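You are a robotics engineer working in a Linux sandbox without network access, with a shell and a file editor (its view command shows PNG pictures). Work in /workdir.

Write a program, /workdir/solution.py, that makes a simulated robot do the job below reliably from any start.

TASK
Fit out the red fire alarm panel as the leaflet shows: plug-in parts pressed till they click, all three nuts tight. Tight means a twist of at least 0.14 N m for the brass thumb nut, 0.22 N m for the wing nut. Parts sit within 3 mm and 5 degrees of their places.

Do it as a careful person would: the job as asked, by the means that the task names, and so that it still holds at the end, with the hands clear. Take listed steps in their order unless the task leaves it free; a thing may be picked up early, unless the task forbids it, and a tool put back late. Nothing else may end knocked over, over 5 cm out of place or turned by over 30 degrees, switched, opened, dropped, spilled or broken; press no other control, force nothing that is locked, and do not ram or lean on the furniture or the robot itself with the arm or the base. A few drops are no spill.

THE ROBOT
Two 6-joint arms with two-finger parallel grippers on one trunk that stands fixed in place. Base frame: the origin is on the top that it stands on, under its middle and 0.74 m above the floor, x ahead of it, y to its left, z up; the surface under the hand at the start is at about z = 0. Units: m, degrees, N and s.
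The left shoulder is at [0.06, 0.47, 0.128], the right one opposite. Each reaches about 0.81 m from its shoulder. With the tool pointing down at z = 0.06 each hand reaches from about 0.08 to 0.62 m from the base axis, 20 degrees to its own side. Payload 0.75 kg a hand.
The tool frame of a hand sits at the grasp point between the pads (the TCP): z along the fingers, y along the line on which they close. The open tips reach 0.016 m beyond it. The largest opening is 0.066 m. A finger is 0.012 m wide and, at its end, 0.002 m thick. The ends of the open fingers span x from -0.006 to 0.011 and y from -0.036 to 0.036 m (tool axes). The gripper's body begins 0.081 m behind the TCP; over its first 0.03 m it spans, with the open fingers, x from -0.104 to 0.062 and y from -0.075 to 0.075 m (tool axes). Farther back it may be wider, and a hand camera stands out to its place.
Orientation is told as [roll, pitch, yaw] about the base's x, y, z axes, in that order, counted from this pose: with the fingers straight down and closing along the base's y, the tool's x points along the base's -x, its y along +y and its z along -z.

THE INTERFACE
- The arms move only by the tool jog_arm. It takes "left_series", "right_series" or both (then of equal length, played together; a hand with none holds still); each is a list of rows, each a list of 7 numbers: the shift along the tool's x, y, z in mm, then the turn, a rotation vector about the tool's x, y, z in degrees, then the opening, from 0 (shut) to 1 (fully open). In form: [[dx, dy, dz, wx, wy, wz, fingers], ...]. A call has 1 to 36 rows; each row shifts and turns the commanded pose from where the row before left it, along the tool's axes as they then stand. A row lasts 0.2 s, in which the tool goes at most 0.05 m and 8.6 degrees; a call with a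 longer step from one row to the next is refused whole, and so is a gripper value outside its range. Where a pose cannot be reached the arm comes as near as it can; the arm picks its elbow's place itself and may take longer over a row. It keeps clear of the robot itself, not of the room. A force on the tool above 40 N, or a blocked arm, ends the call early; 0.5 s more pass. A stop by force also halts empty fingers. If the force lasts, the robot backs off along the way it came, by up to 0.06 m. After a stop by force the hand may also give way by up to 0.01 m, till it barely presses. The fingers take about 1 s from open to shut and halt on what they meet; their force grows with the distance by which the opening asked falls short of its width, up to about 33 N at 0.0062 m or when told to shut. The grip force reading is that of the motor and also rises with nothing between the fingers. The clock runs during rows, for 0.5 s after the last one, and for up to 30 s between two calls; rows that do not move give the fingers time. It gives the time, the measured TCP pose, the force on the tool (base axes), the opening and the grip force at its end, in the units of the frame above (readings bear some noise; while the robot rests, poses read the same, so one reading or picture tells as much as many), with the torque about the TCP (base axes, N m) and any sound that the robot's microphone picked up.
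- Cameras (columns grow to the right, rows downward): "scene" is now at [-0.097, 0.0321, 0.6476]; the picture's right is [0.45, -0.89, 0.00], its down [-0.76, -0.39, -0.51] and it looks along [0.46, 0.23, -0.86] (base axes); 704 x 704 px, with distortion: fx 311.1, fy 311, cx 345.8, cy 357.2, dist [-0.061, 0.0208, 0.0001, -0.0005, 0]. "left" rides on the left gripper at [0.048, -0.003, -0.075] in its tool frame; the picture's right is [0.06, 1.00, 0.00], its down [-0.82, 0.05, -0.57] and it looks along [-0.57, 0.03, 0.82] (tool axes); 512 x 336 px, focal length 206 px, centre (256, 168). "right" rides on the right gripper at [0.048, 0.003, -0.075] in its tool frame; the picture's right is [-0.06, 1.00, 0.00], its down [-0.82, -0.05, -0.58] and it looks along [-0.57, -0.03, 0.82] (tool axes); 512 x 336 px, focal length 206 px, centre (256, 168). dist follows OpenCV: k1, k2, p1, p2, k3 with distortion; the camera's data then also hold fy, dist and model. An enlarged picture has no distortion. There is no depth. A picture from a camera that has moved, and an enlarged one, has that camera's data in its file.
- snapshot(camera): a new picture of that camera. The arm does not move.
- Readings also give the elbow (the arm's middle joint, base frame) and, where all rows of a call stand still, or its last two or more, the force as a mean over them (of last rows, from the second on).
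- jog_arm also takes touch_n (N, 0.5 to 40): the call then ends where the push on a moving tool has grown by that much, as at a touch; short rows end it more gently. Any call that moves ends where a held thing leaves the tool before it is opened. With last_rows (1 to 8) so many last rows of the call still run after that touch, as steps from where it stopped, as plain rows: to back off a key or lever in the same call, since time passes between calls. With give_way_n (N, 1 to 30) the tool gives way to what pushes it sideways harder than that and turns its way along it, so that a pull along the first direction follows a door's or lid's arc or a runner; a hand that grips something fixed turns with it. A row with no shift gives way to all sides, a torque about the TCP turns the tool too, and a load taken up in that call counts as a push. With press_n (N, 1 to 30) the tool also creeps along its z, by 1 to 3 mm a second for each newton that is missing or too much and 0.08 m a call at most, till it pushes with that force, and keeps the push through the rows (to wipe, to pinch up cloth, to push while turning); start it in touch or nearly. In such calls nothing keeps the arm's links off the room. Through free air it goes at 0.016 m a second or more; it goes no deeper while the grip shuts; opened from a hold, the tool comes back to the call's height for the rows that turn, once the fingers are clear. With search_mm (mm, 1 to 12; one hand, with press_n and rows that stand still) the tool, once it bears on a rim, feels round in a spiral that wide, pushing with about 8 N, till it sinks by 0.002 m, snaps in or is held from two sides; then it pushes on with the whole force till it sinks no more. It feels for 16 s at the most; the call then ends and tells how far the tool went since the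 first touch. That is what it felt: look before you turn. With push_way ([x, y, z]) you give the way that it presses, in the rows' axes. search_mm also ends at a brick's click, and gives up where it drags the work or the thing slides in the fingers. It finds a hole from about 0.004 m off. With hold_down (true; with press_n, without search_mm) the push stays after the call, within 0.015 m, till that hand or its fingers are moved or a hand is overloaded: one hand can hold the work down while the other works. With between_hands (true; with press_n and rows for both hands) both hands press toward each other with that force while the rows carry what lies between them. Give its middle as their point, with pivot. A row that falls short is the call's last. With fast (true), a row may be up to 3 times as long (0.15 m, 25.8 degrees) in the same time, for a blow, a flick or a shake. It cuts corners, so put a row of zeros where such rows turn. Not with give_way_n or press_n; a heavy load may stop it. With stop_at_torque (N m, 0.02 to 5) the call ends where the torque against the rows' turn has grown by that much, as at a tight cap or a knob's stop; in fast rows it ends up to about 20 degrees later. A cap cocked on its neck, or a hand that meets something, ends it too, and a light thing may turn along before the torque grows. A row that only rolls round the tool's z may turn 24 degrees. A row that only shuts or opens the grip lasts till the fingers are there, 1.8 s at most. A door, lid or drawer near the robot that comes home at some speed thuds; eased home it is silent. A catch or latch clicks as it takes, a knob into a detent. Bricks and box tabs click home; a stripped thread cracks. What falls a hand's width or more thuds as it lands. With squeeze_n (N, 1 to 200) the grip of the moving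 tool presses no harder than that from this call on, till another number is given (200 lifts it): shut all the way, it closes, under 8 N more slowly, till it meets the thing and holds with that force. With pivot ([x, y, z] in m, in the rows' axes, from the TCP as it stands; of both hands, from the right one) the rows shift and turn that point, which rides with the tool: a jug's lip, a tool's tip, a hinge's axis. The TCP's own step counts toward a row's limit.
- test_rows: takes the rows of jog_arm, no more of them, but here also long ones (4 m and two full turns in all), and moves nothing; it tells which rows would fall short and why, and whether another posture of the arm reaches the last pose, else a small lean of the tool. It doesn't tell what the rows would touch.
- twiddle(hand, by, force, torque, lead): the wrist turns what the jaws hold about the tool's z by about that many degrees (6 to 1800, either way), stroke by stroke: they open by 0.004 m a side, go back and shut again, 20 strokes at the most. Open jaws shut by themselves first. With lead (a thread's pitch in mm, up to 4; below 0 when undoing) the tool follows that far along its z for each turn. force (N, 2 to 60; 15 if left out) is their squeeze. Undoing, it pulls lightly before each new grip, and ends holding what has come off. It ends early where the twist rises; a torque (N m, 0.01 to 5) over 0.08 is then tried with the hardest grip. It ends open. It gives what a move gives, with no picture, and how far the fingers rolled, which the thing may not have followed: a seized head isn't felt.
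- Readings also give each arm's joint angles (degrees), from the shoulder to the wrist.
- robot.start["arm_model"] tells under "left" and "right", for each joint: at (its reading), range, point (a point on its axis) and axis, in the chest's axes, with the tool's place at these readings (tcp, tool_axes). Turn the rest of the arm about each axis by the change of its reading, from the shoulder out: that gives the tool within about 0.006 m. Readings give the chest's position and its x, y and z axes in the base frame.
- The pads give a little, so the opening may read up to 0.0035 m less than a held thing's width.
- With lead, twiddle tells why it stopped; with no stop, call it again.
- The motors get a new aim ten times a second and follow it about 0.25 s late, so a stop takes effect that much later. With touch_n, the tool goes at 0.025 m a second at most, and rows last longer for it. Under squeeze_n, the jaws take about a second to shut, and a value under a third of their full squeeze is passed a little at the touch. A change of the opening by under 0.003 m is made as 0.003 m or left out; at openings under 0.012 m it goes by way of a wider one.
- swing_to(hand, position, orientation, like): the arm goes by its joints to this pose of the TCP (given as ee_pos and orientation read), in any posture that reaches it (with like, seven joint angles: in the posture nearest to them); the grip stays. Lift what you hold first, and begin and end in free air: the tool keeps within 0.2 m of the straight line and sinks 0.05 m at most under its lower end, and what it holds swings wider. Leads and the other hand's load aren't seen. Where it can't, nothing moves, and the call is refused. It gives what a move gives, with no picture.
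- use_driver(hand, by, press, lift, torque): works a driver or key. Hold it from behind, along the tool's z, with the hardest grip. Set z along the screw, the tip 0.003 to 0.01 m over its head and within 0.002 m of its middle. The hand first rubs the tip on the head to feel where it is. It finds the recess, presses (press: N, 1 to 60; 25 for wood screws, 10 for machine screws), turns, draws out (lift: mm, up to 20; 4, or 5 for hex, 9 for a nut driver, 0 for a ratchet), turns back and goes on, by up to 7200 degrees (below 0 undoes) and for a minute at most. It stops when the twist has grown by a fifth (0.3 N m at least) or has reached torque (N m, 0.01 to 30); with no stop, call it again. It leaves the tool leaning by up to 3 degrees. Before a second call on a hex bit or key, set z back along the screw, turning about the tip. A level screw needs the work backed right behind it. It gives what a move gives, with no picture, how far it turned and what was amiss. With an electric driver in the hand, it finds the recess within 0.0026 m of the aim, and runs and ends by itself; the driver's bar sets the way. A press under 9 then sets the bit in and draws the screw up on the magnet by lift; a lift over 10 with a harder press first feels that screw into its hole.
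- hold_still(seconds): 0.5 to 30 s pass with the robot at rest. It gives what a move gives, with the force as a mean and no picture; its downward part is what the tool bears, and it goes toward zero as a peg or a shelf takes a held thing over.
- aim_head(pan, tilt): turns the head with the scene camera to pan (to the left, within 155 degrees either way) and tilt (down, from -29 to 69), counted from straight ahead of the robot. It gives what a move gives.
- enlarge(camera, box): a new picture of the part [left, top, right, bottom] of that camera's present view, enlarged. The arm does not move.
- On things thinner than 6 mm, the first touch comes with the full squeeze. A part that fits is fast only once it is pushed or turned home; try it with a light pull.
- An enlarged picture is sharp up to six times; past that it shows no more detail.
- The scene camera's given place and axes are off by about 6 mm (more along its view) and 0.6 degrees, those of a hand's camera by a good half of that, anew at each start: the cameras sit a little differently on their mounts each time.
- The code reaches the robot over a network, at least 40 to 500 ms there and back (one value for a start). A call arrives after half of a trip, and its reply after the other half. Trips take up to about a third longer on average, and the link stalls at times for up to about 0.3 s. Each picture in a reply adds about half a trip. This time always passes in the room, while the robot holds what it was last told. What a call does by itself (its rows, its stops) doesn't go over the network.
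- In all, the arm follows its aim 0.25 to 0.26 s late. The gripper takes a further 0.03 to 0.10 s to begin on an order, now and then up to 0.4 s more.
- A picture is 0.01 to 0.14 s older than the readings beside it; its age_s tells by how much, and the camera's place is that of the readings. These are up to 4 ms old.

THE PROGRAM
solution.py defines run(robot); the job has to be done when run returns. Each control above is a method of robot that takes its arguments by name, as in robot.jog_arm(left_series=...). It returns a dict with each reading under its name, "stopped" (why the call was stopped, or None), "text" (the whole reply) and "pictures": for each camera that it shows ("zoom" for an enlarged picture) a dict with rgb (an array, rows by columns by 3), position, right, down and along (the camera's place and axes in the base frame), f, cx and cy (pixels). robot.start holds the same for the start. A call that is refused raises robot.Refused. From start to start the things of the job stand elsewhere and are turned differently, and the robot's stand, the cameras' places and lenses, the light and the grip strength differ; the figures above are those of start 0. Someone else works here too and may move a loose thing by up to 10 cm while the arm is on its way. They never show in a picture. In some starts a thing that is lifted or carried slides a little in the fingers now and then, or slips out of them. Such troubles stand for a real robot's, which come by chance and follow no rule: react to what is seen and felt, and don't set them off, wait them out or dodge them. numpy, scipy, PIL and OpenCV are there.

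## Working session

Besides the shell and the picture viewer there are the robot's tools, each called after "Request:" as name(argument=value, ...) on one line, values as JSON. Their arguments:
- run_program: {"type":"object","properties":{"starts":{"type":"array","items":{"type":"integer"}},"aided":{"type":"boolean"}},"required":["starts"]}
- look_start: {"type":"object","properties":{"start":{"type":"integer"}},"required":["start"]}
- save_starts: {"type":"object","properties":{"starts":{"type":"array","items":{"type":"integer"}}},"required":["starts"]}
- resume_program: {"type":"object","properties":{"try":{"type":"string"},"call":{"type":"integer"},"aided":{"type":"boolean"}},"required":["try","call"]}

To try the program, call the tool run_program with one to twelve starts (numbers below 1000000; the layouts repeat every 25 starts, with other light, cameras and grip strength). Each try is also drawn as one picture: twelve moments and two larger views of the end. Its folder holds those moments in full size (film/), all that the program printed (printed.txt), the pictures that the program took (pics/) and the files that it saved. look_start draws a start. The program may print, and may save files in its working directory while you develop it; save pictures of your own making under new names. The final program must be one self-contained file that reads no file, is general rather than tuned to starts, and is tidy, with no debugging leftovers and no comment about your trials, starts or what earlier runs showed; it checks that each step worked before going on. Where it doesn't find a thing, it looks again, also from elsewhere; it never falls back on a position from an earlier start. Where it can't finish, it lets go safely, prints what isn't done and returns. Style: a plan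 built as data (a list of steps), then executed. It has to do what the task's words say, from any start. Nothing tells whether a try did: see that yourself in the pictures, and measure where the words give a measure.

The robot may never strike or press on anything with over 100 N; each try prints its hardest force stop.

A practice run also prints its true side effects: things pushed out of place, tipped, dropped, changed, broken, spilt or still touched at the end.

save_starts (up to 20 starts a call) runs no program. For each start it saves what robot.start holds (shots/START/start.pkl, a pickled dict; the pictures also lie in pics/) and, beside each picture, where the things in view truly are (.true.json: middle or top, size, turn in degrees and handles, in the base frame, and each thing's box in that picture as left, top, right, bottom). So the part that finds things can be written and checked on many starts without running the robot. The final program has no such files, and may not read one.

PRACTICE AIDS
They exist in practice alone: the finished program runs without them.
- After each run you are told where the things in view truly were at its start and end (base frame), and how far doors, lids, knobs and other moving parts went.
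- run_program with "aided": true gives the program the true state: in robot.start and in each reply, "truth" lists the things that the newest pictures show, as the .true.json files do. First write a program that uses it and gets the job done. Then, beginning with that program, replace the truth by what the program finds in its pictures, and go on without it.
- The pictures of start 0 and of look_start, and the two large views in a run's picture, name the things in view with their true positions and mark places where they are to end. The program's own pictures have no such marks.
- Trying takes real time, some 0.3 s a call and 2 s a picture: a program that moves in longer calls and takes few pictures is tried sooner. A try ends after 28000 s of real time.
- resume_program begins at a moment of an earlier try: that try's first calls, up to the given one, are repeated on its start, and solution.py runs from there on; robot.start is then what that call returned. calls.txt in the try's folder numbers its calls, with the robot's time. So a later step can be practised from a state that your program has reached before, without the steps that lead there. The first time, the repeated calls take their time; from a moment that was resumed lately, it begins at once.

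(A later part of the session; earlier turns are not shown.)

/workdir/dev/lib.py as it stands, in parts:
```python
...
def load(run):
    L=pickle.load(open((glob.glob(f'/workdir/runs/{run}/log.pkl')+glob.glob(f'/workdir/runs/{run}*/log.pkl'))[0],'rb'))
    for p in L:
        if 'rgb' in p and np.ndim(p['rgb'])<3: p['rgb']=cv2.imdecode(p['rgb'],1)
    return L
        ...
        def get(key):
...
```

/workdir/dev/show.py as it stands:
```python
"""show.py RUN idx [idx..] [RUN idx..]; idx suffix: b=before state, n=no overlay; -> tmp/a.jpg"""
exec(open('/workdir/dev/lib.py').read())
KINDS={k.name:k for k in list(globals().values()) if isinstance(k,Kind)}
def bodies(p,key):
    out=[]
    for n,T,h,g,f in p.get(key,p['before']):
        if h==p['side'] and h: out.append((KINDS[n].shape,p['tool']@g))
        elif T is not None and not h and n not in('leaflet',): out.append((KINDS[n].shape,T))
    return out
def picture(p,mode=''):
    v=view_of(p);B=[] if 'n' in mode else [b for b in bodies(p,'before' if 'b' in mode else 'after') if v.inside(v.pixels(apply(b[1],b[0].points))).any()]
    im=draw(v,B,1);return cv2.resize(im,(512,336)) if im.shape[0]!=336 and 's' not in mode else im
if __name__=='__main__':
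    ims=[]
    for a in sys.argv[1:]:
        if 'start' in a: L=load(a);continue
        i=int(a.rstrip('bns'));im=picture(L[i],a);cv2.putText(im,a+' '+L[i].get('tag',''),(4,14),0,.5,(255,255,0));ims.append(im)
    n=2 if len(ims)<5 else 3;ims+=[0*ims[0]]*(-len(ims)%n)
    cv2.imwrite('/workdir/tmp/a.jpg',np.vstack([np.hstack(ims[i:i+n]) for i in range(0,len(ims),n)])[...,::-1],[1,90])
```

View /workdir/tmp/a.jpg

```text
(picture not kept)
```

```bash
cd /workdir && cat src/d_vision.py
```

```text
# ---------------------------------------------------------------------------
# Vision: shapes are matched to the edges of pictures.
# ---------------------------------------------------------------------------

def tone(rgb):
    """Colours on a scale where equal ratios look about equally far apart."""
    return np.log(np.asarray(rgb, np.float32) + np.float32(22))


def edge_maps(tones, faint):
    """How much edge there is in each of eight directions; a slope as small as faint counts half."""
    gx, gy = cv2.Scharr(tones, -1, 1, 0) / 32, cv2.Scharr(tones, -1, 0, 1) / 32
    xx, xy, yy = (gx * gx).sum(2), (gx * gy).sum(2), (gy * gy).sum(2)
    strength = np.hypot(xx - yy, 2 * xy)
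    strength = strength / (strength + np.float32(faint) ** 2)
    angle = np.arctan2(2 * xy, xx - yy)
    maps = [strength * np.maximum(np.cos(angle - np.float32(k * math.pi / 4)), 0) ** 2 for k in range(8)]
    return [cv2.GaussianBlur(m, (0, 0), 0.7) for m in maps]


def camera_pose(picture):
    axes = np.stack([picture["right"], picture["down"], picture["along"]], 1)
    return pose(picture["position"], Rotation.from_matrix(axes).as_matrix())


class View:
    """A picture without distortion, its camera's pose, and (shape, pose) pairs that may hide things in it."""

    def __init__(self, picture, T=None, screens=()):
        self.rgb = np.asarray(picture["rgb"])
        self.height, self.width = self.rgb.shape[:2]
        self.f = picture["f"]
        self.centre = np.array([picture["cx"], picture["cy"]]) - 0.5
        self.T = camera_pose(picture) if T is None else T
        self.screens = list(screens)
        self.reading = None

    @property
    @functools.lru_cache(maxsize=4)
    def tones(self):
        return cv2.GaussianBlur(tone(self.rgb), (0, 0), 0.8)

    def grain(self):
        steps = np.linalg.norm(self.tones[::4, 2::4] - self.tones[::4, :-2:4], axis=2) / 2
        return max(float(np.median(steps)), 0.003)

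    def pixels(self, points):
        q = (np.asarray(points) - self.T[:3, 3]) @ self.T[:3, :3]
        return self.centre + self.f * q[..., :2] / np.maximum(q[..., 2:], 1e-3)

    def depth(self, points):
        return (np.asarray(points) - self.T[:3, 3]) @ self.T[:3, 2]

    def rays(self, pixels):
        flat = (np.asarray(pixels) - self.centre) / self.f
        return np.concatenate([flat, np.ones_like(flat[..., :1])], -1) @ self.T[:3, :3].T

    def on_level(self, pixels, z):
        rays = self.rays(pixels)
        return self.T[:3, 3] + rays * ((z - self.T[2, 3]) / rays[..., 2:])

    def inside(self, pixels, margin=3):
        return ((pixels > margin) & (pixels < np.array([self.width, self.height]) - 1 - margin)).all(-1)

    def sample(self, image, pixels):
        grid = np.asarray(pixels, np.float32)
        grid = grid if grid.ndim == 3 else grid[:, None]
        values = cv2.remap(image, grid[..., 0], grid[..., 1], cv2.INTER_LINEAR, borderMode=cv2.BORDER_REPLICATE)
        return values if np.ndim(pixels) == 3 else values[:, 0]

    def screened(self, pixels):
        """Which of these pixels lie behind a screen."""
        mask = np.zeros((self.height, self.width), np.uint8)
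        for shape, T in self.screens:
            for solid in shape.solids:
                cv2.fillConvexPoly(mask, cv2.convexHull(self.pixels(apply(T, solid.corners)).astype(np.int32)), 1)
        return self.sample(cv2.dilate(mask, np.ones((9, 9))), pixels) > 0

    def cast(self, pixels, bodies):
        """What each pixel would show: depth, number of the body and of its solid, colour and face normal."""
        count = len(pixels)
        depth, which, part = np.full(count, 9.0), np.full(count, -1), np.full(count, -1)
        colour, normal = np.zeros((count, 3)), np.zeros((count, 3))
        rays = self.rays(pixels)
        for number, (shape, T) in enumerate(bodies):
            corners = apply(T, shape.boxes)
            spots = self.pixels(corners)
            low, high = spots.min(1), spots.max(1)
            ray, solid = np.nonzero((pixels[:, :1] > low[:, 0]) & (pixels[:, :1] < high[:, 0])
                                    & (pixels[:, 1:] > low[:, 1]) & (pixels[:, 1:] < high[:, 1]))
            if not len(ray):
                continue
            eye = apply(inverse(T), self.T[:3, 3])
            outside = (shape.planes[..., :3] @ eye + shape.planes[..., 3])[solid]
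            rate = np.einsum("ijk,ik->ij", shape.planes[solid, :, :3], rays[ray] @ T[:3, :3])
            reach = -outside / np.where(np.abs(rate) < 1e-9, 1e-9, rate)
            entering = np.where(rate <= -1e-9, reach, -9.0)
            face, near = entering.argmax(1), entering.max(1)
            hit = (near < np.where(rate > -1e-9, reach, 9.0).min(1)) & (near > 0) & (near < depth[ray])
            order = np.flatnonzero(hit)[np.argsort(-near[hit])]
            ray, solid = ray[order], solid[order]
            depth[ray], which[ray], part[ray] = near[order], number, solid
            colour[ray] = shape.colours[solid, face[order]]
            normal[ray] = shape.planes[solid, face[order], :3] @ T[:3, :3].T
        return depth, which, part, colour, normal

    @functools.lru_cache(maxsize=2)
    def slope(self, scale):
        """The edge maps at a reduced size."""
        small = cv2.resize(self.tones, None, fx=1 / scale, fy=1 / scale, interpolation=cv2.INTER_AREA)
        return edge_maps(small, 0.012 + 2.5 * self.grain / scale)


class Outline:
    """The edge points of a shape that a view should show, with the change of colour across each."""

    def __init__(self, view, shape, T, others=(), most=700):
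        R = T[:3, :3]
        eye = apply(inverse(T), view.T[:3, 3])
        sight = unit(eye - shape.points)
        front_a, front_b = (sight * shape.face_a).sum(1) > 0, (sight * shape.face_b).sum(1) > 0
        bend = (shape.face_a * shape.face_b).sum(1)
        points = apply(T, shape.points)
        pixels = view.pixels(points)
        wanted = (front_a ^ front_b) | (front_a & front_b & (bend < 0.9))
        wanted &= view.inside(pixels) & (view.depth(points) > 0.02) & (np.abs((sight * shape.along).sum(1)) < 0.97)
        index = np.flatnonzero(wanted)
        if len(index) > 2 * most:
            index = index[np.linspace(0, len(index) - 1, 2 * most).astype(int)]
        points, pixels = points[index], pixels[index]
        along = unit(view.pixels(points + shape.along[index] @ R.T * 1e-4) - pixels)
        across = np.c_[-along[:, 1], along[:, 0]]
        bodies = [(shape, T), *others, *view.screens]
        probes = np.vstack([pixels - 1.3 * across, pixels + 1.3 * across, pixels])
        depth, which, part, colour, normal = (a.reshape(3, len(index), *a.shape[1:]) for a in view.cast(probes, bodies))
        own = view.depth(points)
        depth = np.where((which == 0) & (part == shape.owner[index]), own, depth)
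        shown = (depth[2] > own - 0.4 * MM) & (depth[:2] > own * (1 - 8 / view.f) - MM).all(0)
        shown &= (which <= len(others)).all(0)
        shades = tone(colour * (0.62 + 0.38 * np.clip(normal[..., 2:], -0.5, 1)))
        change = shades[1] - shades[0]
        bare = (which[:2] < 0).any(0)
        hue = shades - shades.mean(2, keepdims=True)
        change[bare] = (hue[1] - hue[0])[bare]
        shown &= bare | (np.abs(change).max(1) > 0.01) | ((normal[0] * normal[1]).sum(1) < 0.9)
        shown &= (which[:2] >= 0).any(0)
        index = index[shown]
        outward = unit(shape.face_a[index] + shape.face_b[index])
        limb = unit(np.cross(sight[index], shape.along[index]))
        limb *= np.sign((limb * outward).sum(1))[:, None]
        bulge = np.where((front_a ^ front_b)[index, None], limb, outward)
        inward = (shape.face_a[index] + shape.face_b[index]) / np.maximum(1 + bend[index, None], 0.5)
        self.index = index
        self.points = apply(T, shape.points[index] + shape.bevel[index, None] * (bulge - inward))
        self.pixels, self.across, self.change = view.pixels(self.points), across[shown], change[shown]
        self.weight = np.where(bare | (np.abs(change).max(1) > 0.2), 1.0, 0.6)[shown]
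        self.view = view

    def measure(self, reach):
        """Finds the picture's edges across each point, up to so many pixels away."""
        view = self.view
        steps = np.arange(-reach - 2, reach + 3.0)
        line = self.pixels[:, None] + steps[:, None] * self.across[:, None]
        side = 1.5 * self.across[:, None, ::-1] * (1, -1)
        profile = sum(view.sample(view.tones, line + k * side) for k in (-1, 0, 1)) / 3
        slope = (profile[:, 2:] - profile[:, :-2]) / 2
        size = np.linalg.norm(slope, axis=2)
        before, here, after = size[:, :-2], size[:, 1:-1], size[:, 2:]
        peak = (here > before) & (here >= after)
        self.offsets = steps[2:-2] + np.clip(0.5 * (after - before) / np.maximum(2 * here - before - after, 1e-6), -1, 1)
        agree = (slope[:, 1:-1] * unit(self.change)[:, None]).sum(2) / (here + 1e-6)
        hue = self.change - self.change.mean(1, keepdims=True)
        despite_glare = (slope[:, 1:-1] * unit(hue)[:, None]).sum(2) / (0.35 * here + 0.01)
        agree = np.where(np.linalg.norm(hue, axis=1, keepdims=True) > 0.3, np.maximum(agree, despite_glare), agree)
        trust = 0.95 * np.minimum(np.linalg.norm(self.change, axis=1) / 0.7, 1)[:, None]
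        clear = here ** 2 / (here ** 2 + (0.006 + 2 * view.grain) ** 2) * (0.6 + 0.4 * here / (here + 0.1))
        self.votes = peak * clear * (1 - trust * np.clip(0.6 - agree, 0, 1))

    def rates(self, about):
        """Pixels across the edge for each of the six parts of a step of the shape."""
        view = self.view
        flat = (self.pixels - view.centre) / view.f
        push = np.c_[self.across, -(flat * self.across).sum(1)] @ view.T[:3, :3].T
        push *= (view.f / view.depth(self.points))[:, None]
        return np.c_[push, np.cross(self.points - about, push)]

    def match(self, moved, spread):
        """The likeliest edge offset for each point, and the faith in it."""
        odds = self.votes * np.exp(-0.5 * ((self.offsets - moved[:, None]) / spread) ** 2)
        total = odds.sum(1)
        return (odds * self.offsets).sum(1) / (total + 1e-9), self.weight * total / (total + 0.25)

    def agreement(self, moved, spread=1.0):
        return (self.votes * np.exp(-0.5 * ((self.offsets - moved[:, None]) / spread) ** 2)).max(1)


def doubt(position, angle, axes=None):
    """The stiffness that holds a fit to its guess, from the likely errors along and about each axis."""
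    stiffness = np.diag(1 / np.r_[np.broadcast_to(position, 3), np.broadcast_to(angle, 3)] ** 2)
    frame = np.kron(np.eye(2), np.eye(3) if axes is None else axes[:3, :3])
    return frame @ stiffness @ frame.T


class Fit:
    """A pose found in pictures: score is the share of the expected edges that are there."""

    def __init__(self, T, score=0.0, count=0, stiffness=None):
        self.T, self.score, self.count, self.stiffness = T, score, count, stiffness


def refine(views, shape, T, stiffness, others=(), spreads=(3.0, 1.5, 0.9), guess=None):
    """Moves a shape (or one shape for each view) till its edges lie on those of the views."""
    guess = T if guess is None else guess
    shapes = shape if isinstance(shape, list) else [shape] * len(views)
    fit = Fit(T)
    for spread in spreads:
        outlines = [o for o in (Outline(v, s, T, others) for v, s in zip(views, shapes)) if len(o.points)]
        if sum(len(o.points) for o in outlines) < 8:
            return Fit(T)
        for outline in outlines:
            outline.measure(int(2.5 * spread + 2))
        rates = [o.rates(T[:3, 3]) for o in outlines]
        step, away = np.zeros(6), difference(T, guess)
        for _ in range(5):
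            seen, pull = np.zeros((6, 6)), -stiffness @ away
            for outline, J in zip(outlines, rates):
                offset, faith = outline.match(J @ step, spread)
                faith = faith / (0.5 + spread) ** 2
                seen, pull = seen + (J.T * faith) @ J, pull + J.T @ (faith * offset)
            step = np.linalg.solve(seen + stiffness, pull)
        T = nudged(T, step)
        weights = np.concatenate([o.weight for o in outlines])
        agree = np.concatenate([o.agreement(J @ step) for o, J in zip(outlines, rates)])
        fit = Fit(T, float(agree @ weights / weights.sum()), len(weights), seen)
    return fit


def search(view, shape, poses, reach, others=(), grain=0.7 * MM, keep=3, level=True):
    """Slides each pose over the view by up to reach; gives the best few as (score, pose)."""
    found = []
    for T in poses:
        middle = apply(T, shape.middle)
        size = view.f / max(float(view.depth(middle)), 0.02)
        scale = int(np.clip(round(grain * size), 1, 10))
        outline = Outline(view, shape, T, others, most=160)
        if len(outline.points) < 8:
            continue
        maps = view.slope(scale)
        span = max(1, int(reach * size / scale))
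        spots = np.rint((outline.pixels + 0.5) / scale - 0.5).astype(int)
        ways = np.rint(np.arctan2(outline.across[:, 1], outline.across[:, 0]) * 8 / math.pi).astype(int) % 8
        total = np.zeros((2 * span + 1, 2 * span + 1), np.float32)
        height, width = maps[0].shape
        for (u, v), way, weight in zip(spots, ways, outline.weight):
            left, top = max(u - span, 0), max(v - span, 0)
            patch = maps[way][top:min(v + span + 1, height), left:min(u + span + 1, width)]
            top, left = top - v + span, left - u + span
            total[top:top + patch.shape[0], left:left + patch.shape[1]] += np.float32(weight) * patch
        total /= outline.weight.sum()
        for _ in range(min(keep, 2)):
            v, u = np.unravel_index(total.argmax(), total.shape)
            pixel = view.pixels(middle) + scale * np.array([u - span, v - span])
            there = view.on_level(pixel, middle[2]) if level else view.T[:3, 3] + view.rays(pixel) * view.depth(middle)
            found.append((float(total[v, u]), pose(there - middle) @ T))
            total[max(v - 3, 0):v + 4, max(u - 3, 0):u + 4] = 0
    return sorted(found, key=lambda f: -f[0])[:keep]


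def mark_evidence(view, marked, T, others):
    """Above nothing where a view shows the marks that a block in this pose would show, below where it lacks them."""
    corners = view.pixels(apply(T, marked.boxes[0]))
    pixels = np.stack(np.meshgrid(*np.linspace(corners.min(0), corners.max(0), 70).T), -1).reshape(-1, 2)
    pixels = pixels[view.inside(pixels)]
    depth, which, part, colour, normal = view.cast(pixels, [(marked, T), *others, *view.screens])
    odd = (part > 0) & (colour != marked.colours[0, 0]).any(1)
    local = apply(inverse(T), view.T[:3, 3] + view.rays(pixels) * depth[:, None])
    inner = (which == 0) & ((np.abs(local - marked.middle) > marked.size / 2 - 1.3 * MM).sum(1) < 2)
    tones, evidence = view.sample(view.tones, pixels), 0.0
    for face in (T[:3, 2], -T[:3, 1]):
        marks, plain = (inner & (normal @ face > 0.9) & wanted for wanted in (odd, part == 0))
        if min(marks.sum(), plain.sum()) > 15:
            oddness = np.linalg.norm(tones - np.median(tones[plain], axis=0), axis=1)
            evidence += np.clip(oddness[marks].mean() - 0.6 * oddness[plain].mean() - 0.1, -0.1, 0.1) * min(marks.sum() / 60, 1)
    return evidence
```

```bash
cd /workdir && cat > tmp/t7.py <<'E'
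exec(open('/workdir/dev/lib.py').read())
L=load('017_start5')
for i in (60,65,69,79,80,82,83,84,85):
    T=L[i].get('after',L[i]['before'])[3][1];print(i,'%.1e'%np.abs(T[:3,:3]@T[:3,:3].T-np.eye(3)).max(),end='; ')
E
python3 tmp/t7.py; echo; grep -n -A6 "^def inverse" src/a_geometry.py; for k in 1 2; do echo == $k; awk '/STEP 9 /{f=1} /STEP 11/{f=0} f' runs/017_start$k/trace.txt | awk '/\* insert/{g=1} g' | cut -c1-260 | grep -v "swing" | head -32; done
```

```text
60 4.5e-11; 65 1.1e-08; 69 9.2e-07; 79 8.3e-06; 80 7.5e-05; 82 6.7e-04; 83 6.0e-03; 84 5.3e-02; 85 1.5e-01; 
57:def inverse(T):
58-    return pose(-T[:3, :3].T @ T[:3, 3], T[:3, :3].T)
59-
60-
61-def apply(T, points):
62-    return np.asarray(points) @ T[:3, :3].T + T[:3, 3]
63-
== 1
 * insert
   583s r n=27 d=[252.5 156.5   5.5] err=[-1.4  0.2 -1.6 -0.3 -0.2  0.3] F=[-11.6 -13.7  -0.7]   
  held #107 [0.76] [ 0.7  0.  -0.1 -0.   1.7 -0. ] o=18.8
   marks [10. 10.  0.  0.] [20. 20.  0.  0.] 
  panel #107 [(0.67, 510)] [ 0.4  0.6  0.6 -0.2 -0.1  0. ]
   586s r n=3 d=[  1.   -0.1 -14.3] err=[-0.2 -0.4 -0.2 -0.3  0.1  0.2] F=[-12.8 -16.5  -2. ]   
  held #108 [0.59] [ 1.1  0.  -1.2  0.1  0.8 -0. ] o=18.8
  panel #108 [(0.63, 947)] [-0.   0.1  0.  -0.1 -0.1  0. ]
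   587s r n=1 d=[ 1.8  1.  -2.3] err=[ 0.1 -0.5  0.2  0.   0.1  0.2] F=[-12.6 -16.3  -1.9]   
   588s r n=1 d=[-0.3  0.4 -2.6] err=[-0.2 -0.2 -0.2  0.   0.1 -0.1] F=[-12.4 -16.4  -0.5]   
   589s r n=1 d=[ 1.1  0.8 -0.9] err=[ 0.8  0.5  1.5  0.1 -0.4 -0.2] F=[-10.8 -13.4   0.7]   
   590s r n=1 d=[ 0.1  0.2 -0. ] err=[ 0.9  0.7  0.7  0.1 -0.4 -0.2] F=[-7.4 -8.4  0.7]   
   591s r n=1 d=[ 0.  -0.1 -0.1] err=[ 0.9  0.6  0.6  0.1 -0.4 -0.2] F=[1.9 2.3 2.3]   
   592s r n=1 d=[-1.4 -0.1 -0.2] err=[-0.4  0.5  0.4  0.1  0.2  0. ] F=[-6.  -7.6 -0.1]   
   593s r n=1 d=[ 0.3 -0.3 -0. ] err=[-0.2  0.3  0.4 -0.  -0.   0.1] F=[ -7.8 -10.4   0.3]   
   594s r n=1 d=[ 0.3 -0.6 -2.7] err=[ 0.2 -0.2 -0.1  0.2  0.   0.1] F=[1.9 3.4 6.6]   
   595s r n=1 d=[-0.1  0.2 -0.1] err=[ 0.2  0.   1.2  0.   0.1 -0.1] F=[ 8.4  6.7 13. ]   
   596s r n=1 d=[-0.3  0.2 -0.2] err=[-0.3  0.2  2.3  0.2 -0.1 -0.1] F=[ 7.5  7.1 15.8] push=2  
   felt [-3.6  2.3 -0.3  0.3 -0.5 -1.8] (None, array([ 2.7,  0.7, 12. ]), [('clock', 612.9), ('the right tool went since the first touch', [-0.0039, 0.0022, -0.0005])]) False
   615s r n=1 d=[ 0.3  0.6 -0.3] err=[ 0.3  0.6  2.2  0.3  0.  -0.1] F=[ 5.1  5.8 13. ] push=2  
  held #109 [0.67] [ 1.4  0.  -0.9  0.2  3.1 -0.1] o=18.8
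TROUBLE the relay did not enter its seat #109 [0.67]
 * recover
   grip 0 -> 18.8 33.4 moved [ 0.  -0.   0.   0.2  0.  -0.1] 
   618s r n=1 d=[-0.1  0.1  0.1] err=[-0.1  0.1  0.1  0.1  0.1 -0.1] F=[ 2.8  4.6 -0.2]   
   620s r n=5 d=[ 0.6 -0.3 28.9] err=[ 0.6 -0.3 -1.1 -0.2 -0.1 -0.1] F=[ 2.4  3.  -6.8]   
 route relay r seat  cost 1.1 w=20 cpu 72
 * insert
   621s r n=2 d=[ 1.5 -4.1 -6.9] err=[ 0.4 -0.4 -0.6 -0.1 -0.1  0.1] F=[-12.8 -17.1  -2.2]   
  held #110 [0.66] [ 0.  -0.   0.1  0.1  0.1  0. ] o=18.8
   marks [20. 20.  0.  0.] [30. 30.  0.  0.] 
  panel #110 [(0.71, 532)] [-0.7 -0.3  0.  -0.1 -0.1  0.1]
== 2
 * insert
   296s l n=11 d=[177.1 185.4  -0.3] err=[-1.1  0.   0.6  0.1 -0.3 -0.1] F=[ 2.4 -1.5  5. ]   
  held #62 [0.6] [ 0.2 -0.  -0.3  0.  -0.1  0.3] o=18.9
   marks [10. 10.  0.  0.] [20. 20.  0.  0.] 
  panel #62 [(0.62, 583)] [-0.1  0.3 -0.  -0.2 -0.1  0. ]
   299s l n=3 d=[  1.5  -0.2 -16. ] err=[ 0.3 -0.5 -0.1 -0.3 -0.1 -0.5] F=[ 1.1 -2.8  5.3]   
  held #63 [0.63] [-0.1 -0.   0.4  0.   0.   0.2] o=18.9
  panel #63 [(0.59, 1060)] [ 0.1 -0.  -0.1 -0.1 -0.1  0. ]
   300s l n=1 d=[ 0.1  1.7 -3.8] err=[-1.3 -0.1 -1.3  0.1  0.1 -0.1] F=[ 2.2 -4.2  5.8]   
   301s l n=1 d=[ 0.9  0.3 -0.5] err=[-0.4  0.2  0.8  0.  -0.1 -0. ] F=[ 2.3 -2.6  4.5]   
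   302s l n=1 d=[-0.1  0.3 -0.7] err=[-0.5  0.5  0.1  0.1  0.1 -0. ] F=[-0.9  0.1  3.2]   
   303s l n=1 d=[-0.   0.1 -0.2] err=[-0.5  0.6 -0.1  0.1  0.1 -0. ] F=[-1.9  1.4  4.1]   
   304s l n=1 d=[-0.1  0.1 -1.3] err=[-0.6  0.7 -1.3  0.2  0.3 -0. ] F=[-3.9  2.8  3.1]   
   304s l n=1 d=[ 0.7 -0.7 -0.3] err=[ 0.1  0.  -0.3 -0.   0.1  0.1] F=[-2.7  1.3  5.4]   
   305s l n=1 d=[ 0.9 -0.6  0.1] err=[ 1.  -0.6  1.9 -0.2 -0.1  0.2] F=[ 0.2 -1.6 12. ]   
   306s l n=1 d=[ 0.1 -0.1 -0.1] err=[ 1.1 -0.7  1.8 -0.3 -0.1  0.2] F=[-1.6  1.2  9.4]   
   307s l n=1 d=[0. 0. 0.] err=[ 1.1 -0.7  1.8 -0.3 -0.1  0.2] F=[-1.7  1.3  9.8]   
   308s l n=1 d=[-1.1 -1.5 -1.1] err=[-1.1 -1.5  1.4  0.2 -0.2 -0.4] F=[-1.1  0.9 14. ] push=2  
   310s l n=1 d=[-0.1  0.  -0.1] err=[-0.1  0.   2.4  0.  -0.  -0. ] F=[-2.7  1.9 11.7] push=2  
  held #64 [0.68] [-0.2  0.  -0.3 -0.1 -0.7 -0.3] o=18.9
TROUBLE the relay did not enter its seat #64 [0.68]
 * recover
   grip 0 -> 18.9 32.8 moved [ 0.   0.1 -3.3  0.2  0.1 -0.1] 
   312s l n=1 d=[ 0.1 -0.   0.2] err=[ 0.1 -0.   0.2 -0.  -0.   0.1] F=[ 2.7 -2.7  1.8]   
   314s l n=5 d=[ 1.9 -1.7 29.9] err=[ 1.9 -1.7 -0.1  0.  -0.2 -0.1] F=[ 0.8  0.7 -8.8]   
 route relay l seat  cost 0.2 w=20 cpu 47
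 * insert
   315s l n=2 d=[-0.9  0.5  0.1] err=[ 2.7 -1.9  3.8 -0.4 -0.6  0. ] F=[11.5 -9.9 -2. ]   
  held #65 [0.62] [ 0.3  0.1  0.2  0.   1.  -0. ] o=18.9
   marks [20. 20.  0.  0.] [30. 30.  0.  0.] 
  panel #65 [(0.61, 588)] [ 1.3 -1.   0.1 -0.1  0.   0. ]
   318s l n=3 d=[ -0.3   0.1 -16.7] err=[-0.2 -0.5  0.8  0.1  0.2 -0. ] F=[ 0.9 -2.7  4.2]   
```

```bash
cd /workdir && grep -A2 "felt" runs/017_start*/trace.txt | cut -c10-300; echo; grep -h "entered h\|HEARD" runs/017_start{1,2,11,3,7}/trace.txt | cut -c1-120
```

```text
start1/trace.txt:   felt [ -2.7   0.3 -11.8  -1.2  -1.9  -0.1] ('stopped in row 2 (left hand): it sank and bears again, or is held from two sides; the commanded pose is now the measured one', array([-0.8, -2.6, 10.3]), [('clock', 183.8), ('the left tool went since the first touch', [-0.0027
start1/trace.txt-  held #47 [0.7] [-0.3 -0.3 -1.1  1.2 -2.3  0.1] o=29.2
start1/trace.txt-  entered h 0.0 tilt 32

start1/trace.txt:   felt [-3.6  2.3 -0.3  0.3 -0.5 -1.8] (None, array([ 2.7,  0.7, 12. ]), [('clock', 612.9), ('the right tool went since the first touch', [-0.0039, 0.0022, -0.0005])]) False
start1/trace.txt-   615s r n=1 d=[ 0.3  0.6 -0.3] err=[ 0.3  0.6  2.2  0.3  0.  -0.1] F=[ 5.1  5.8 13. ] push=2  
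start1/trace.txt-  held #109 [0.67] [ 1.4  0.  -0.9  0.2  3.1 -0.1] o=18.8

start11/trace.txt:   felt [-0.8 -0.1 -5.4  0.1  0.2  0.2] ('stopped in row 2 (left hand): it sank and bears again, or is held from two sides; the commanded pose is now the measured one', array([ 3. , -1.9, 10.7]), [('clock', 165.9), ('the left tool went since the first touch', [-0.0006, -0.
start11/trace.txt-   168s l n=1 d=[ 0.5 -0.1 -0.3] err=[ 0.5 -0.1  2.2 -0.3 -0.3  0.1] F=[ 5.3 -3.8 17. ] push=2  
start11/trace.txt-  held #47 [0.71] [ 0.9  0.1  0.2 -0.1  2.2 -0.3] o=19.2

start11/trace.txt:   felt [-0.5  0.2 -5.2  0.2  0.3  0.2] ('stopped in row 2 (left hand): it sank and bears again, or is held from two sides; the commanded pose is now the measured one', array([ 2. , -2.4, 11.1]), [('clock', 186.2), ('the left tool went since the first touch', [0.0001, 0.0,
start11/trace.txt-   188s l n=1 d=[ 0.2 -0.  -0.3] err=[ 0.2 -0.   2.2  0.  -0.1  0. ] F=[ 5.8 -5.5 13.7] push=2  
start11/trace.txt-  held #50 [0.71] [ 1.   0.2  0.1 -0.2  2.4  0.1] o=19.2

start11/trace.txt:   felt [-1.1 -0.6 -5.4  0.3  0.3  0.2] ('stopped in row 2 (left hand): it sank and bears again, or is held from two sides; the commanded pose is now the measured one', array([ 0.8,  1.7, 11.3]), [('clock', 214.3), ('the left tool went since the first touch', [-0.0005, -0.
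start11/trace.txt-   216s l n=1 d=[-0.6  0.2 -3.5] err=[-0.6  0.2 -1.  -0.  -0.1 -0.4] F=[ 2.4 -4.4  7.3] push=2  
start11/trace.txt-   218s l n=1 d=[-0.2 -0.3 -2. ] err=[-0.2 -0.3  0.5 -0.2  0.  -0. ] F=[ 3.3 -5.  11.4] push=2  

start11/trace.txt:   felt [-2.3 -0.9 -7.8  0.2 -1.2 -0.6] (None, array([ 3.3,  0.9, 10.5]), [('clock', 466.1), ('the right tool went since the first touch', [-0.001, -0.0002, -0.0008])]) False
start11/trace.txt-  held #95 [0.8] [ 0.7 -0.1 -0.8  0.1  1.5 -0.5] o=37.4
start11/trace.txt-  entered h -0.6 tilt 2

start2/trace.txt:   felt [ -3.   -0.5 -11.   -0.6  -0.4  -0.2] ('stopped in row 2 (left hand): it sank and bears again, or is held from two sides; the commanded pose is now the measured one', array([ 3.7, -1.1, 11. ]), [('clock', 173.3), ('the left tool went since the first touch', [-0.0031
start2/trace.txt-   176s l n=1 d=[ 0.2 -0.1 -0.2] err=[ 0.2 -0.1  2.3 -0.  -0.1 -0. ] F=[ 3.  -1.3 15.5] push=2  
start2/trace.txt-  held #47 [0.63] [-0.   0.3 -0.3 -0.9 -0.1 -0.2] o=29.5

start2/trace.txt:   felt [-0.5  2.1 -3.2 -1.3  0.6 -0.9] (None, array([-1.4, -2.2, 12.2]), [('clock', 344.7), ('the left tool went since the first touch', [-0.0003, 0.0023, -0.0037])]) False
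start2/trace.txt-   347s l n=1 d=[-0.  -0.3 -0.3] err=[-0.  -0.3  2.2 -0.1 -0.1 -0.1] F=[ 4.  -3.9 12.9] push=2  
start2/trace.txt-  held #67 [0.76] [-0.1 -0.  -0.3  0.  -0.5 -0.2] o=18.9

start6/trace.txt:   felt [ 0.5  0.1 -2.6 -0.1  0.2  1.6] ('stopped in row 2 (right hand): it sank and bears again, or is held from two sides; the commanded pose is now the measured one', array([-1.2, -5.7, 12. ]), [('clock', 450.2), ('the right tool went since the first touch', [0.0006, -0.
start6/trace.txt-   452s r n=1 d=[0.1 0.  0. ] err=[ 0.1  0.   2.5 -0.  -0.3  0. ] F=[-1.4  1.8 10.9] push=2  
start6/trace.txt-  held #113 [0.63] [-1.2  0.1 -2.9 -0.1 -0.2  0.6] o=34.7

start7/trace.txt:   felt [-1.3  1.2 -4.3 -0.5 -0.5  0.1] ('stopped in row 2 (left hand): it sank and bears again, or is held from two sides; the commanded pose is now the measured one', array([ 1.1,  0.8, 12.3]), [('clock', 503.4), ('the left tool went since the first touch', [-0.0013, 0.00
start7/trace.txt-   506s l n=1 d=[ 0.2 -0.4 -0.4] err=[ 0.2 -0.4  2.1 -0.1 -0.2  0. ] F=[ 2.4 -3.3 15.2] push=2  
start7/trace.txt-  held #103 [0.74] [ 0.1 -0.1 -0.2  0.1 -0.   0. ] o=46.8

start9/trace.txt:   felt [  0.8   3.7 -15.2  -0.2   1.   -0.1] ('stopped in row 2 (left hand): it sank and bears again, or is held from two sides; the commanded pose is now the measured one', array([-0.8, -2.9, 12.1]), [('clock', 468.3), ('the left tool went since the first touch', [0.0009,
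start9/trace.txt-   471s l n=1 d=[-1.1  0.2 -4.8] err=[-1.1  0.2 -2.3  0.1  0.4  0. ] F=[-0.4 -1.   6.3] push=2  
start9/trace.txt-  held #86 [0.83] [ 1.  -0.  -0.8  0.3  6.  -0.2] o=32.8

  entered h 0.0 tilt 32
  entered h 5.7 tilt 16
   HEARD [('heard', 'snap')] 312.9
  entered h 4.8 tilt 1
   HEARD [('heard', 'snap')] 479.3
  entered h 1.7 tilt 13
   HEARD [('heard', 'snap')] 638.9
  entered h 0.4 tilt 15
  entered h 1.6 tilt 2
   HEARD [('heard', 'snap')] 349.7
  entered h 0.6 tilt 1
   HEARD [('heard', 'snap')] 472.4
  entered h 4.6 tilt 0
   HEARD [('heard', 'snap')] 606.4
  entered h -0.6 tilt 10
  entered h 8.3 tilt 0
   HEARD [('heard', 'snap')] 317.6
  entered h 4.5 tilt 33
   HEARD [('heard', 'snap')] 358.2
  entered h 3.7 tilt 14
   HEARD [('heard', 'snap')] 409.8
  entered h -0.6 tilt 2
  entered h 0.3 tilt 16
  entered h 5.2 tilt 1
   HEARD [('heard', 'snap')] 311.7
  entered h 0.8 tilt 0
   HEARD [('heard', 'snap')] 471.4
   HEARD [('heard', 'snap')] 582.0
  entered h 2.3 tilt 1
  entered h -0.8 tilt 18
   HEARD [('heard', 'snap')] 283.6
  entered h 0.4 tilt 0
  entered h 3.0 tilt 1
   HEARD [('heard', 'snap')] 358.4
  entered h -0.5 tilt 16
   HEARD [('heard', 'snap')] 410.9
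  entered h 1.0 tilt 1
   HEARD [('heard', 'snap')] 524.5
```

```bash
cd /workdir && awk '/STEP 14 /{f=1} f' runs/017_start8/trace.txt | cut -c1-140 | grep -v "swing" | sed 's/err=\[[^]]*\]//' | head -90
```

```text
STEP 14 display 0.0519s
 route display l seat  cost inf w=48 cpu 54
   523s l n=13 d=[ 36.1 267.3 213.5]  F=[ 1.9 -0.4 -7.7]   
 * examine
   528s r n=16 d=[ 281.1  379.2 -213.6]  F=[-14.2 -12.   -0.6]   
  sight #94 [0.88, 0.88, 0.88, 0.87] [-1.7 -1.5 -0.   0.3  0.3  0.2] at [ 553.3 -101.9   11. ] low -0.2
 route display r station askew cost 11.8 w=52.0 cpu 55
 * pick
   534s r n=13 d=[ 35.2   0.  -19.4]  F=[-26.3 -14.7  -3.3]   
  sight #95 [0.82, 0.82, 0.82, 0.81] [ 0.9 -0.5  0.   0.2  0.3  0.1] at [ 554.3 -102.4   11. ] low -0.2
   536s r n=3 d=[  0.6   0.9 -19.4]  F=[-5.4 -2.5  3.4]   
  sight #96 [0.76, 0.74] [ 0.2  0.1 -0.1  0.1 -0.   0. ] at [ 554.5 -102.3   10.9] low -0.3
   537s r n=1 d=[ 0.9 -0.1 -2.9]  F=[-2.6 -0.8  3.8]   
   538s r n=1 d=[ 1.   0.3 -5.5]  F=[6.6 3.5 5.6]   
   539s r n=1 d=[ 0.3 -0.5 -4.3]  F=[5.6 4.  5.5]   
   540s r n=1 d=[-0.1 -1.  -5.2]  F=[7.2 3.4 5.5]   
   541s r n=1 d=[-0.6  0.2 -5.4]  F=[-25.9 -15.3  -1.1]   
   grip 0 -> 48.5 24.6 moved [-0.   0.2 -0.1  0.  -0.   0.3] 
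   544s r n=5 d=[ 1.8  0.  40.4]  F=[-2.1 -2.  -7. ]   
 route display r station askew cost 4.6 w=50 cpu 56
 * set_down
   548s r n=11 d=[-252.7   40.7   -4. ]  F=[1.4 2.7 5.3]   
   550s r n=3 d=[  0.6   2.7 -21.5]  F=[1.5 1.8 5.2]   
   551s r n=1 d=[-0.3 -0.5 -2.9]  F=[2.1 2.7 6.3]   
   552s r n=1 d=[-0.3 -0.9 -3.8]  F=[0.6 0.5 4.4]   
   553s r n=1 d=[ 0.2  0.3 -1.4]  F=[ 2.2  2.  11.6]   
   554s r n=1 d=[0.2 0.4 0. ]  F=[ 3.9  3.7 12.3]   
   554s r n=1 d=[ 0.   0.1 -0. ]  F=[ 3.5  3.3 11.6]   
   555s r n=1 d=[ 0.1  0.3 -0.2]  F=[ 3.5  2.6 11.8]   
  let go [ 0.   0.   0.6  0.2 -0.4  0. ]
   556s r n=1 d=[-0.1  0.2  0.1]  F=[4.8 6.2 2.8]   
   grip 57 -> 57.4 0.0 moved [-0.4 -0.2  0.1 -0.1  0.1  0. ] 
   560s r n=5 d=[-0.7 -1.2 36.7]  F=[-0.4 -1.3 -9. ]   
 route display l seat  cost 1.5 w=48 cpu 57
   565s r n=19 d=[ -65.4 -422.6  229. ]  F=[ 9.6 -0.7  7.9]   
 * examine
   570s l n=19 d=[  27.3 -505.3 -214.4]  F=[-8.2 18.2 -1.9]   
  sight #100 [0.85, 0.85, 0.85, 0.83] [-1.2  2.   1.2 -0.4 -0.2 -0.6] at [299.5 -57.5  17.5] low 6.3
 route display l seat  cost 1.3 w=48 cpu 57
 * pick
   573s l n=3 d=[ 28.5 -52.   -9.7]  F=[-8.6 19.2 -1.4]   
  sight #101 [0.86, 0.86, 0.86, 0.86] [-0.3  0.4 -0.4  0.2  0.1  0. ] at [299.1 -57.1  17.1] low 6.0
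   576s l n=3 d=[  2.   -0.5 -21.6]  F=[ 2.1 -4.6  5.5]   
  sight #102 [0.82, 0.82] [-0.   0.  -0.2 -0.1 -0.1 -0. ] at [299.1 -57.1  17. ] low 5.8
   577s l n=1 d=[-0.4  0.8 -6.6]  F=[ 2.1 -4.1  6.6]   
   578s l n=1 d=[ 0.3 -0.3 -6.4]  F=[ 1.  -3.7  6. ]   
   578s l n=1 d=[-0.7  1.1 -7.7]  F=[ 1.9 -5.4  4.7]   
   grip 0 -> 46.9 24.7 moved [ 0.2  0.2 -0.4 -0.1 -0.1 -0. ] 
   582s l n=5 d=[-1.9  0.5 35.5]  F=[ 1.  -0.2 -8.8]   
  held #103 [0.74] [ 0.   0.1  0.1 -0.1 -0.1  0. ] o=46.9
 route display l seat  cost 0.7 w=48 cpu 58
 * insert
   585s l n=10 d=[-143.9  141.2   22.3]  F=[  2.7 -15.3  -2.8]   
  held #104 [0.74] [ 0.2  0.  -0.1 -0.1 -0.   0. ] o=46.9
  panel #104 [(0.65, 431), (0.61, 167)] [-1.6  1.9 -0.1  0.   0.1 -0.3]
   587s l n=3 d=[ -0.2   1.  -13.8]  F=[-0.1 -2.8  5.4]   
  held #105 [0.73] [ 0.   0.  -0.  -0.1  0.1 -0. ] o=46.9
  panel #105 [(0.51, 250), (0.42, 16)] [-0.   8.2 -0.9 -0.  -0.1 -0.1]
   588s l n=1 d=[-0.6  7.7 -2.7]  F=[  1.4 -15.9  -0.8]   
  held #106 [0.76] [-0.  -0.   0.   0.1  0.   0. ] o=46.9
  panel #106 [(0.32, 48), (0.32, 444)] [ 2.3 13.6 -3.  -0.  -0.1 -1.2]
   590s l n=1 d=[ 1.6 12.8 -3.9]  F=[  0.9 -13.9  -0.5]   
   591s l n=1 d=[ 1.   0.8 -0.1]  F=[  0.  -15.   -0.1]   
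  held #107 [0.75] [ 0.  0. -0.  0.  0. -0.] o=46.9
  panel #107 [(0.29, 776), (0.33, 896), (0.31, 1042), (0.19, 907)] [ 8.  38.6 -8.9 -0.   0.1  0.7]
   593s l n=1 d=[  6.2  39.6 -17.6]  F=[  1.8 -14.7  -3.3]   
   594s l n=1 d=[2.3 1.1 1.8]  F=[-1.1  1.7 -9.7]   
   594s l n=1 d=[-1.1 -1.6 -0.7]  F=[  2.2 -14.   -3.1]   
   595s l n=1 d=[ 0.1  0.9 -1.5]  F=[  0.8 -13.8  -2.4]   
   596s l n=1 d=[ 0.9  1.1 -1.4]  F=[  1.5 -14.2  -2.8]   
   597s l n=1 d=[-0.7  1.5 -0.8]  F=[-1.  12.3 -0.1]   
   598s l n=1 d=[ 0.3 -1.2 -1. ]  F=[-1.6 12.  -0.4]   
   598s l n=1 d=[ 0.3 -2.3  0.3]  F=[-0.7 13.5 -0.3]   
   599s l n=1 d=[ 0.3  0.2 -2. ]  F=[-1.2 12.   0.5]   
   600s l n=1 d=[-0.1 -0.3  0. ]  F=[-0.8  9.7  1.6]   
   601s l n=1 d=[-0.  -0.2 -0.5]  F=[-1.7 10.8 -0.1]   
  held #108 [0.77] [-0.  0.  0.  0. -0.  0.] o=46.9
  entered h -4.5 tilt 15
   602s l n=1 d=[-0.8 -0.6 -1.9]  F=[ 0.2 -0.7 16.7] push=5  
   603s l n=1 d=[-0.2 -0.1 -0. ]  F=[ 0.   1.1 27.1] push=10  
   605s l n=1 d=[-0.  -0.  -0.3]  F=[-1.1 -1.4 35.9] push=15  
   606s l n=1 d=[ 0.1  0.  -0.1]  F=[-1.2  8.6 33.1] push=16  
   607s l n=1 d=[ 0.   0.1 -0.1]  F=[-0.4  0.  38. ] push=18  
  let go [-0.4 -1.1 -9.   0.4 -0.3 -0.2]
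   608s l n=1 d=[0.6 0.1 0.8]  F=[-1.6  6.6 -5.1]   
   grip 55 -> 54.8 0.1 moved [-0.4 -0.3  0.1 -0.   0.1  0.2] 
   611s l n=5 d=[ 0.4 -1.  40.9]  F=[-0.3 -0.2 -9.4]   
 * push_home
   !! stopped in row 9 (left hand): the force on the tool passed its limit at 45 N (the readings are from after the stop); the commanded pos
   613s l n=16 d=[-10.6  55.8 -57.2]  F=[ 1.  -0.9  8.4]  stopped in row 9 (left hand): the force o
```

```bash
cd /workdir && for k in 7 11; do awk '/STEP 7 /{f=1} /TROUBLE/{if(f)exit} f' runs/017_start$k/trace.txt | cut -c1-140 | grep -v "swing" | tail -13; done;  awk '/STEP 7 /{f=1} /STEP 9/{f=0} f' runs/017_start1/trace.txt | cut -c1-170 | grep -v "swing\| n=" | head -40; python3 dev/show.py 017_start7 74 75 017_start11 61 62 017_start1 70 71
```

```text
 route card l seat  cost 1.0 w=44 cpu 32
 * examine
   292s l n=12 d=[ -62.8 -314.6   -9.9] err=[ 0.7  0.7 -0.3 -0.1 -0.1  0. ] F=[-10.7  15.6  -2.6]   
  sight #73 [0.69, 0.69, 0.69, 0.69] [-0.8  0.4 -0.1  1.4 -0.2 -0.5] at [409.9  44.6  25.1] low 5.1
 route card l seat  cost 1.3 w=44 cpu 33
 * pick
   297s l n=13 d=[52.9  3.  11.5] err=[-0.6  0.2  0.2  0.1 -0.  -0.1] F=[-14.4  17.9  -3.7]   
  sight #74 [0.77, 0.77, 0.77, 0.75] [-0.2 -0.3  0.1  0.  -0.   0.1] at [409.7  44.3  25.2] low 5.2
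   300s l n=3 d=[  0.3  -0.3 -21. ] err=[ 0.6 -0.8  0.3 -0.3 -0.1 -0.1] F=[ 2.8 -4.6  5.7]   
  sight #75 [0.75, 0.72] [ 0.1  0.   0.1  0.  -0.   0. ] at [409.8  44.3  25.4] low 5.3
   301s l n=1 d=[-0.6  0.7 -6.7] err=[-0.1 -0.2  0.3  0.1  0.2 -0.1] F=[ 2.7 -3.4  5.1]   
   302s l n=1 d=[-0.5  0.8 -8.9] err=[-0.6  0.6 -1.9  0.3  0.1 -0.2] F=[ 6.2 -7.7  3.6]   
   303s l n=1 d=[ 0.1  0.1 -5.7] err=[-0.6  0.8 -2.7  0.2  0.2  0.2] F=[-10.9  14.4   0.1]   
   266s r n=5 d=[-0.2  0.9 39.5] err=[-0.2  0.9 -0.5  0.1 -0.   0.1] F=[-0.2  0.9 -7.6]   
 route card l seat  cost 0.8 w=4 cpu 40
   272s r n=17 d=[  79.5 -443.   214.6] err=[ 0.2 -0.4 -0.7 -0.   0.   0.2] F=[ 8.1 -0.3  5.7]   
 * pick
   278s l n=22 d=[ -84.5 -567.2 -218.7] err=[-1.6 -2.4  0.9 -0.  -0.2  0.1] F=[-3.8 19.9 -1.4]   
  sight #61 [0.75, 0.75, 0.71, 0.68] [-0.3  0.8 -0.7  0.8 -0.1  0.1] at [159.1 -59.7  19.3] low -1.0
   280s l n=3 d=[  1.4   0.9 -16.4] err=[ 0.6 -0.7  0.8  0.   0.2  0.1] F=[-0.1 -2.7  5.4]   
  sight #62 [0.74, 0.68] [-0.  -0.1 -0.4 -0.   0.2  0. ] at [159.1 -59.8  18.9] low -1.4
   281s l n=1 d=[ 0.1  0.6 -6.8] err=[ 0.6  0.   0.2 -0.1 -0.  -0.1] F=[ 1.1 -5.7  4.7]   
   282s l n=1 d=[ 0.3 -0.5 -5.8] err=[ 0.9 -0.5  1.2 -0.2 -0.1 -0.1] F=[ 1.8 -4.3  5.7]   
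   283s l n=1 d=[-0.8  1.  -5.6] err=[ 0.1  0.5  1.4  0.  -0.3 -0.1] F=[ 0.7 -4.   5. ]   
   284s l n=1 d=[-0.4 -0.3 -5.1] err=[-0.3  0.1  0.8  0.2 -0.2  0.1] F=[ 0.1 -3.5  5.6]   
   284s l n=1 d=[-0.3  1.2 -3.3] err=[-0.6  1.4 -2.5  0.3 -0.1  0.1] F=[ 0.5 -0.9  3.9]   
STEP 7 card 0.0317s
 route card r station  cost 4.1 w=4 cpu 39
 * examine
  sight #66 [0.64, 0.64, 0.64, 0.63] [-0.5  0.4  0.2  0.   0.5  0.3] at [ 420.8 -185.6   25.5] low 5.5
 route card r station  cost 4.0 w=4 cpu 41
 * pick
  sight #67 [0.53, 0.52, 0.53, 0.56] [ 0.5  0.2  0.  -0.   0.  -0.1] at [ 421.3 -185.5   25.5] low 5.5
  sight #68 [0.54, 0.53, 0.51, 0.51] [ 0.   0.1  0.   0.1  0.  -0.1] at [ 421.3 -185.4   25.5] low 5.5
   grip 0 -> 5.2 32.8 moved [ 0.1 -0.3 -0.5  0.1  0.1  0.1] 
  held #69 [0.48, 0.38, 0.42, 0.29, 0.44, 0.37] [ 0.8  0.1  0.2 -0.2  0.2  0. ] o=5.2
 route card r station  cost 3.1 w=4 cpu 42
 * set_down
  held #70 [0.52, 0.43, 0.38, 0.27, 0.41, 0.34] [ 0.2 -0.6  2.5  1.  -0.8  0.7] o=5.2
  let go [ 0.   0.   0.4 -0.  -0.1  0.1]
   grip 13 -> 13.2 0.1 moved [ 0.2  0.2  0.1  0.1 -0.1  0.1] 
 route card l seat  cost 0.7 w=44 cpu 45
 * pick
TROUBLE the card is not where it was #71 [0.22, 0.22, 0.13, 0.18]
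 * recover
 route card l seat  cost 0.5 w=44 cpu 46
 * examine
  sight #73 [0.36, 0.21, 0.36, 0.65, 0.4, 0.4, 0.65, 0.36, 0.36, 0.63] [  9.2 -17.7 -17.3  78.1  45.5   0.3] at [189.5  42.2   2.7] low -0.4
 route card r station  cost 4.5 w=44 cpu 50
 * examine
  sight #75 [0.63, 0.63, 0.62, 0.6] [ 1.9 -2.1  0.4  1.   0.4 -0.3] at [ 421.4 -238.3   25.7] low 5.7
 route card r station  cost 4.5 w=44 cpu 52
 * pick
  sight #76 [0.68, 0.68, 0.68, 0.64] [ 0.2 -0.1 -0.2  0.1 -0.   0.6] at [ 421.6 -238.5   25.5] low 5.5
  sight #77 [0.59, 0.59, 0.59, 0.58] [-0.1  0.2  0.1  0.2  0.   0.1] at [ 421.5 -238.3   25.6] low 5.6
   grip 0 -> 42.8 33.0 moved [ 0.4  0.7 -0.3  0.3 -0.3  0.2] 
  held #78 [0.77] [-0.9  0.   0.   0.1 -1.   0.1] o=42.8
 route card r station  cost 3.9 w=44 cpu 54
 * set_down
  held #79 [0.69] [ 0.1  0.1  0.3 -0.2  0.2 -0.2] o=42.8
  let go [ 0.   0.  -0.1  0.3  0.1 -0.1]
   grip 51 -> 50.8 0.0 moved [-0.1  0.3  0.2  0.1  0.  -0. ] 
 route card l seat  cost 0.7 w=4 cpu 55
 * pick
  sight #80 [0.77, 0.77, 0.77, 0.77] [ 0.7 -0.5 -0.  -0.   0.  -0.1] at [160.8 120.6  20. ] low -0.0
  sight #81 [0.7, 0.68] [ 0.1 -0.2 -0.   0.   0.   0.2] at [160.9 120.4  20. ] low -0.1
```

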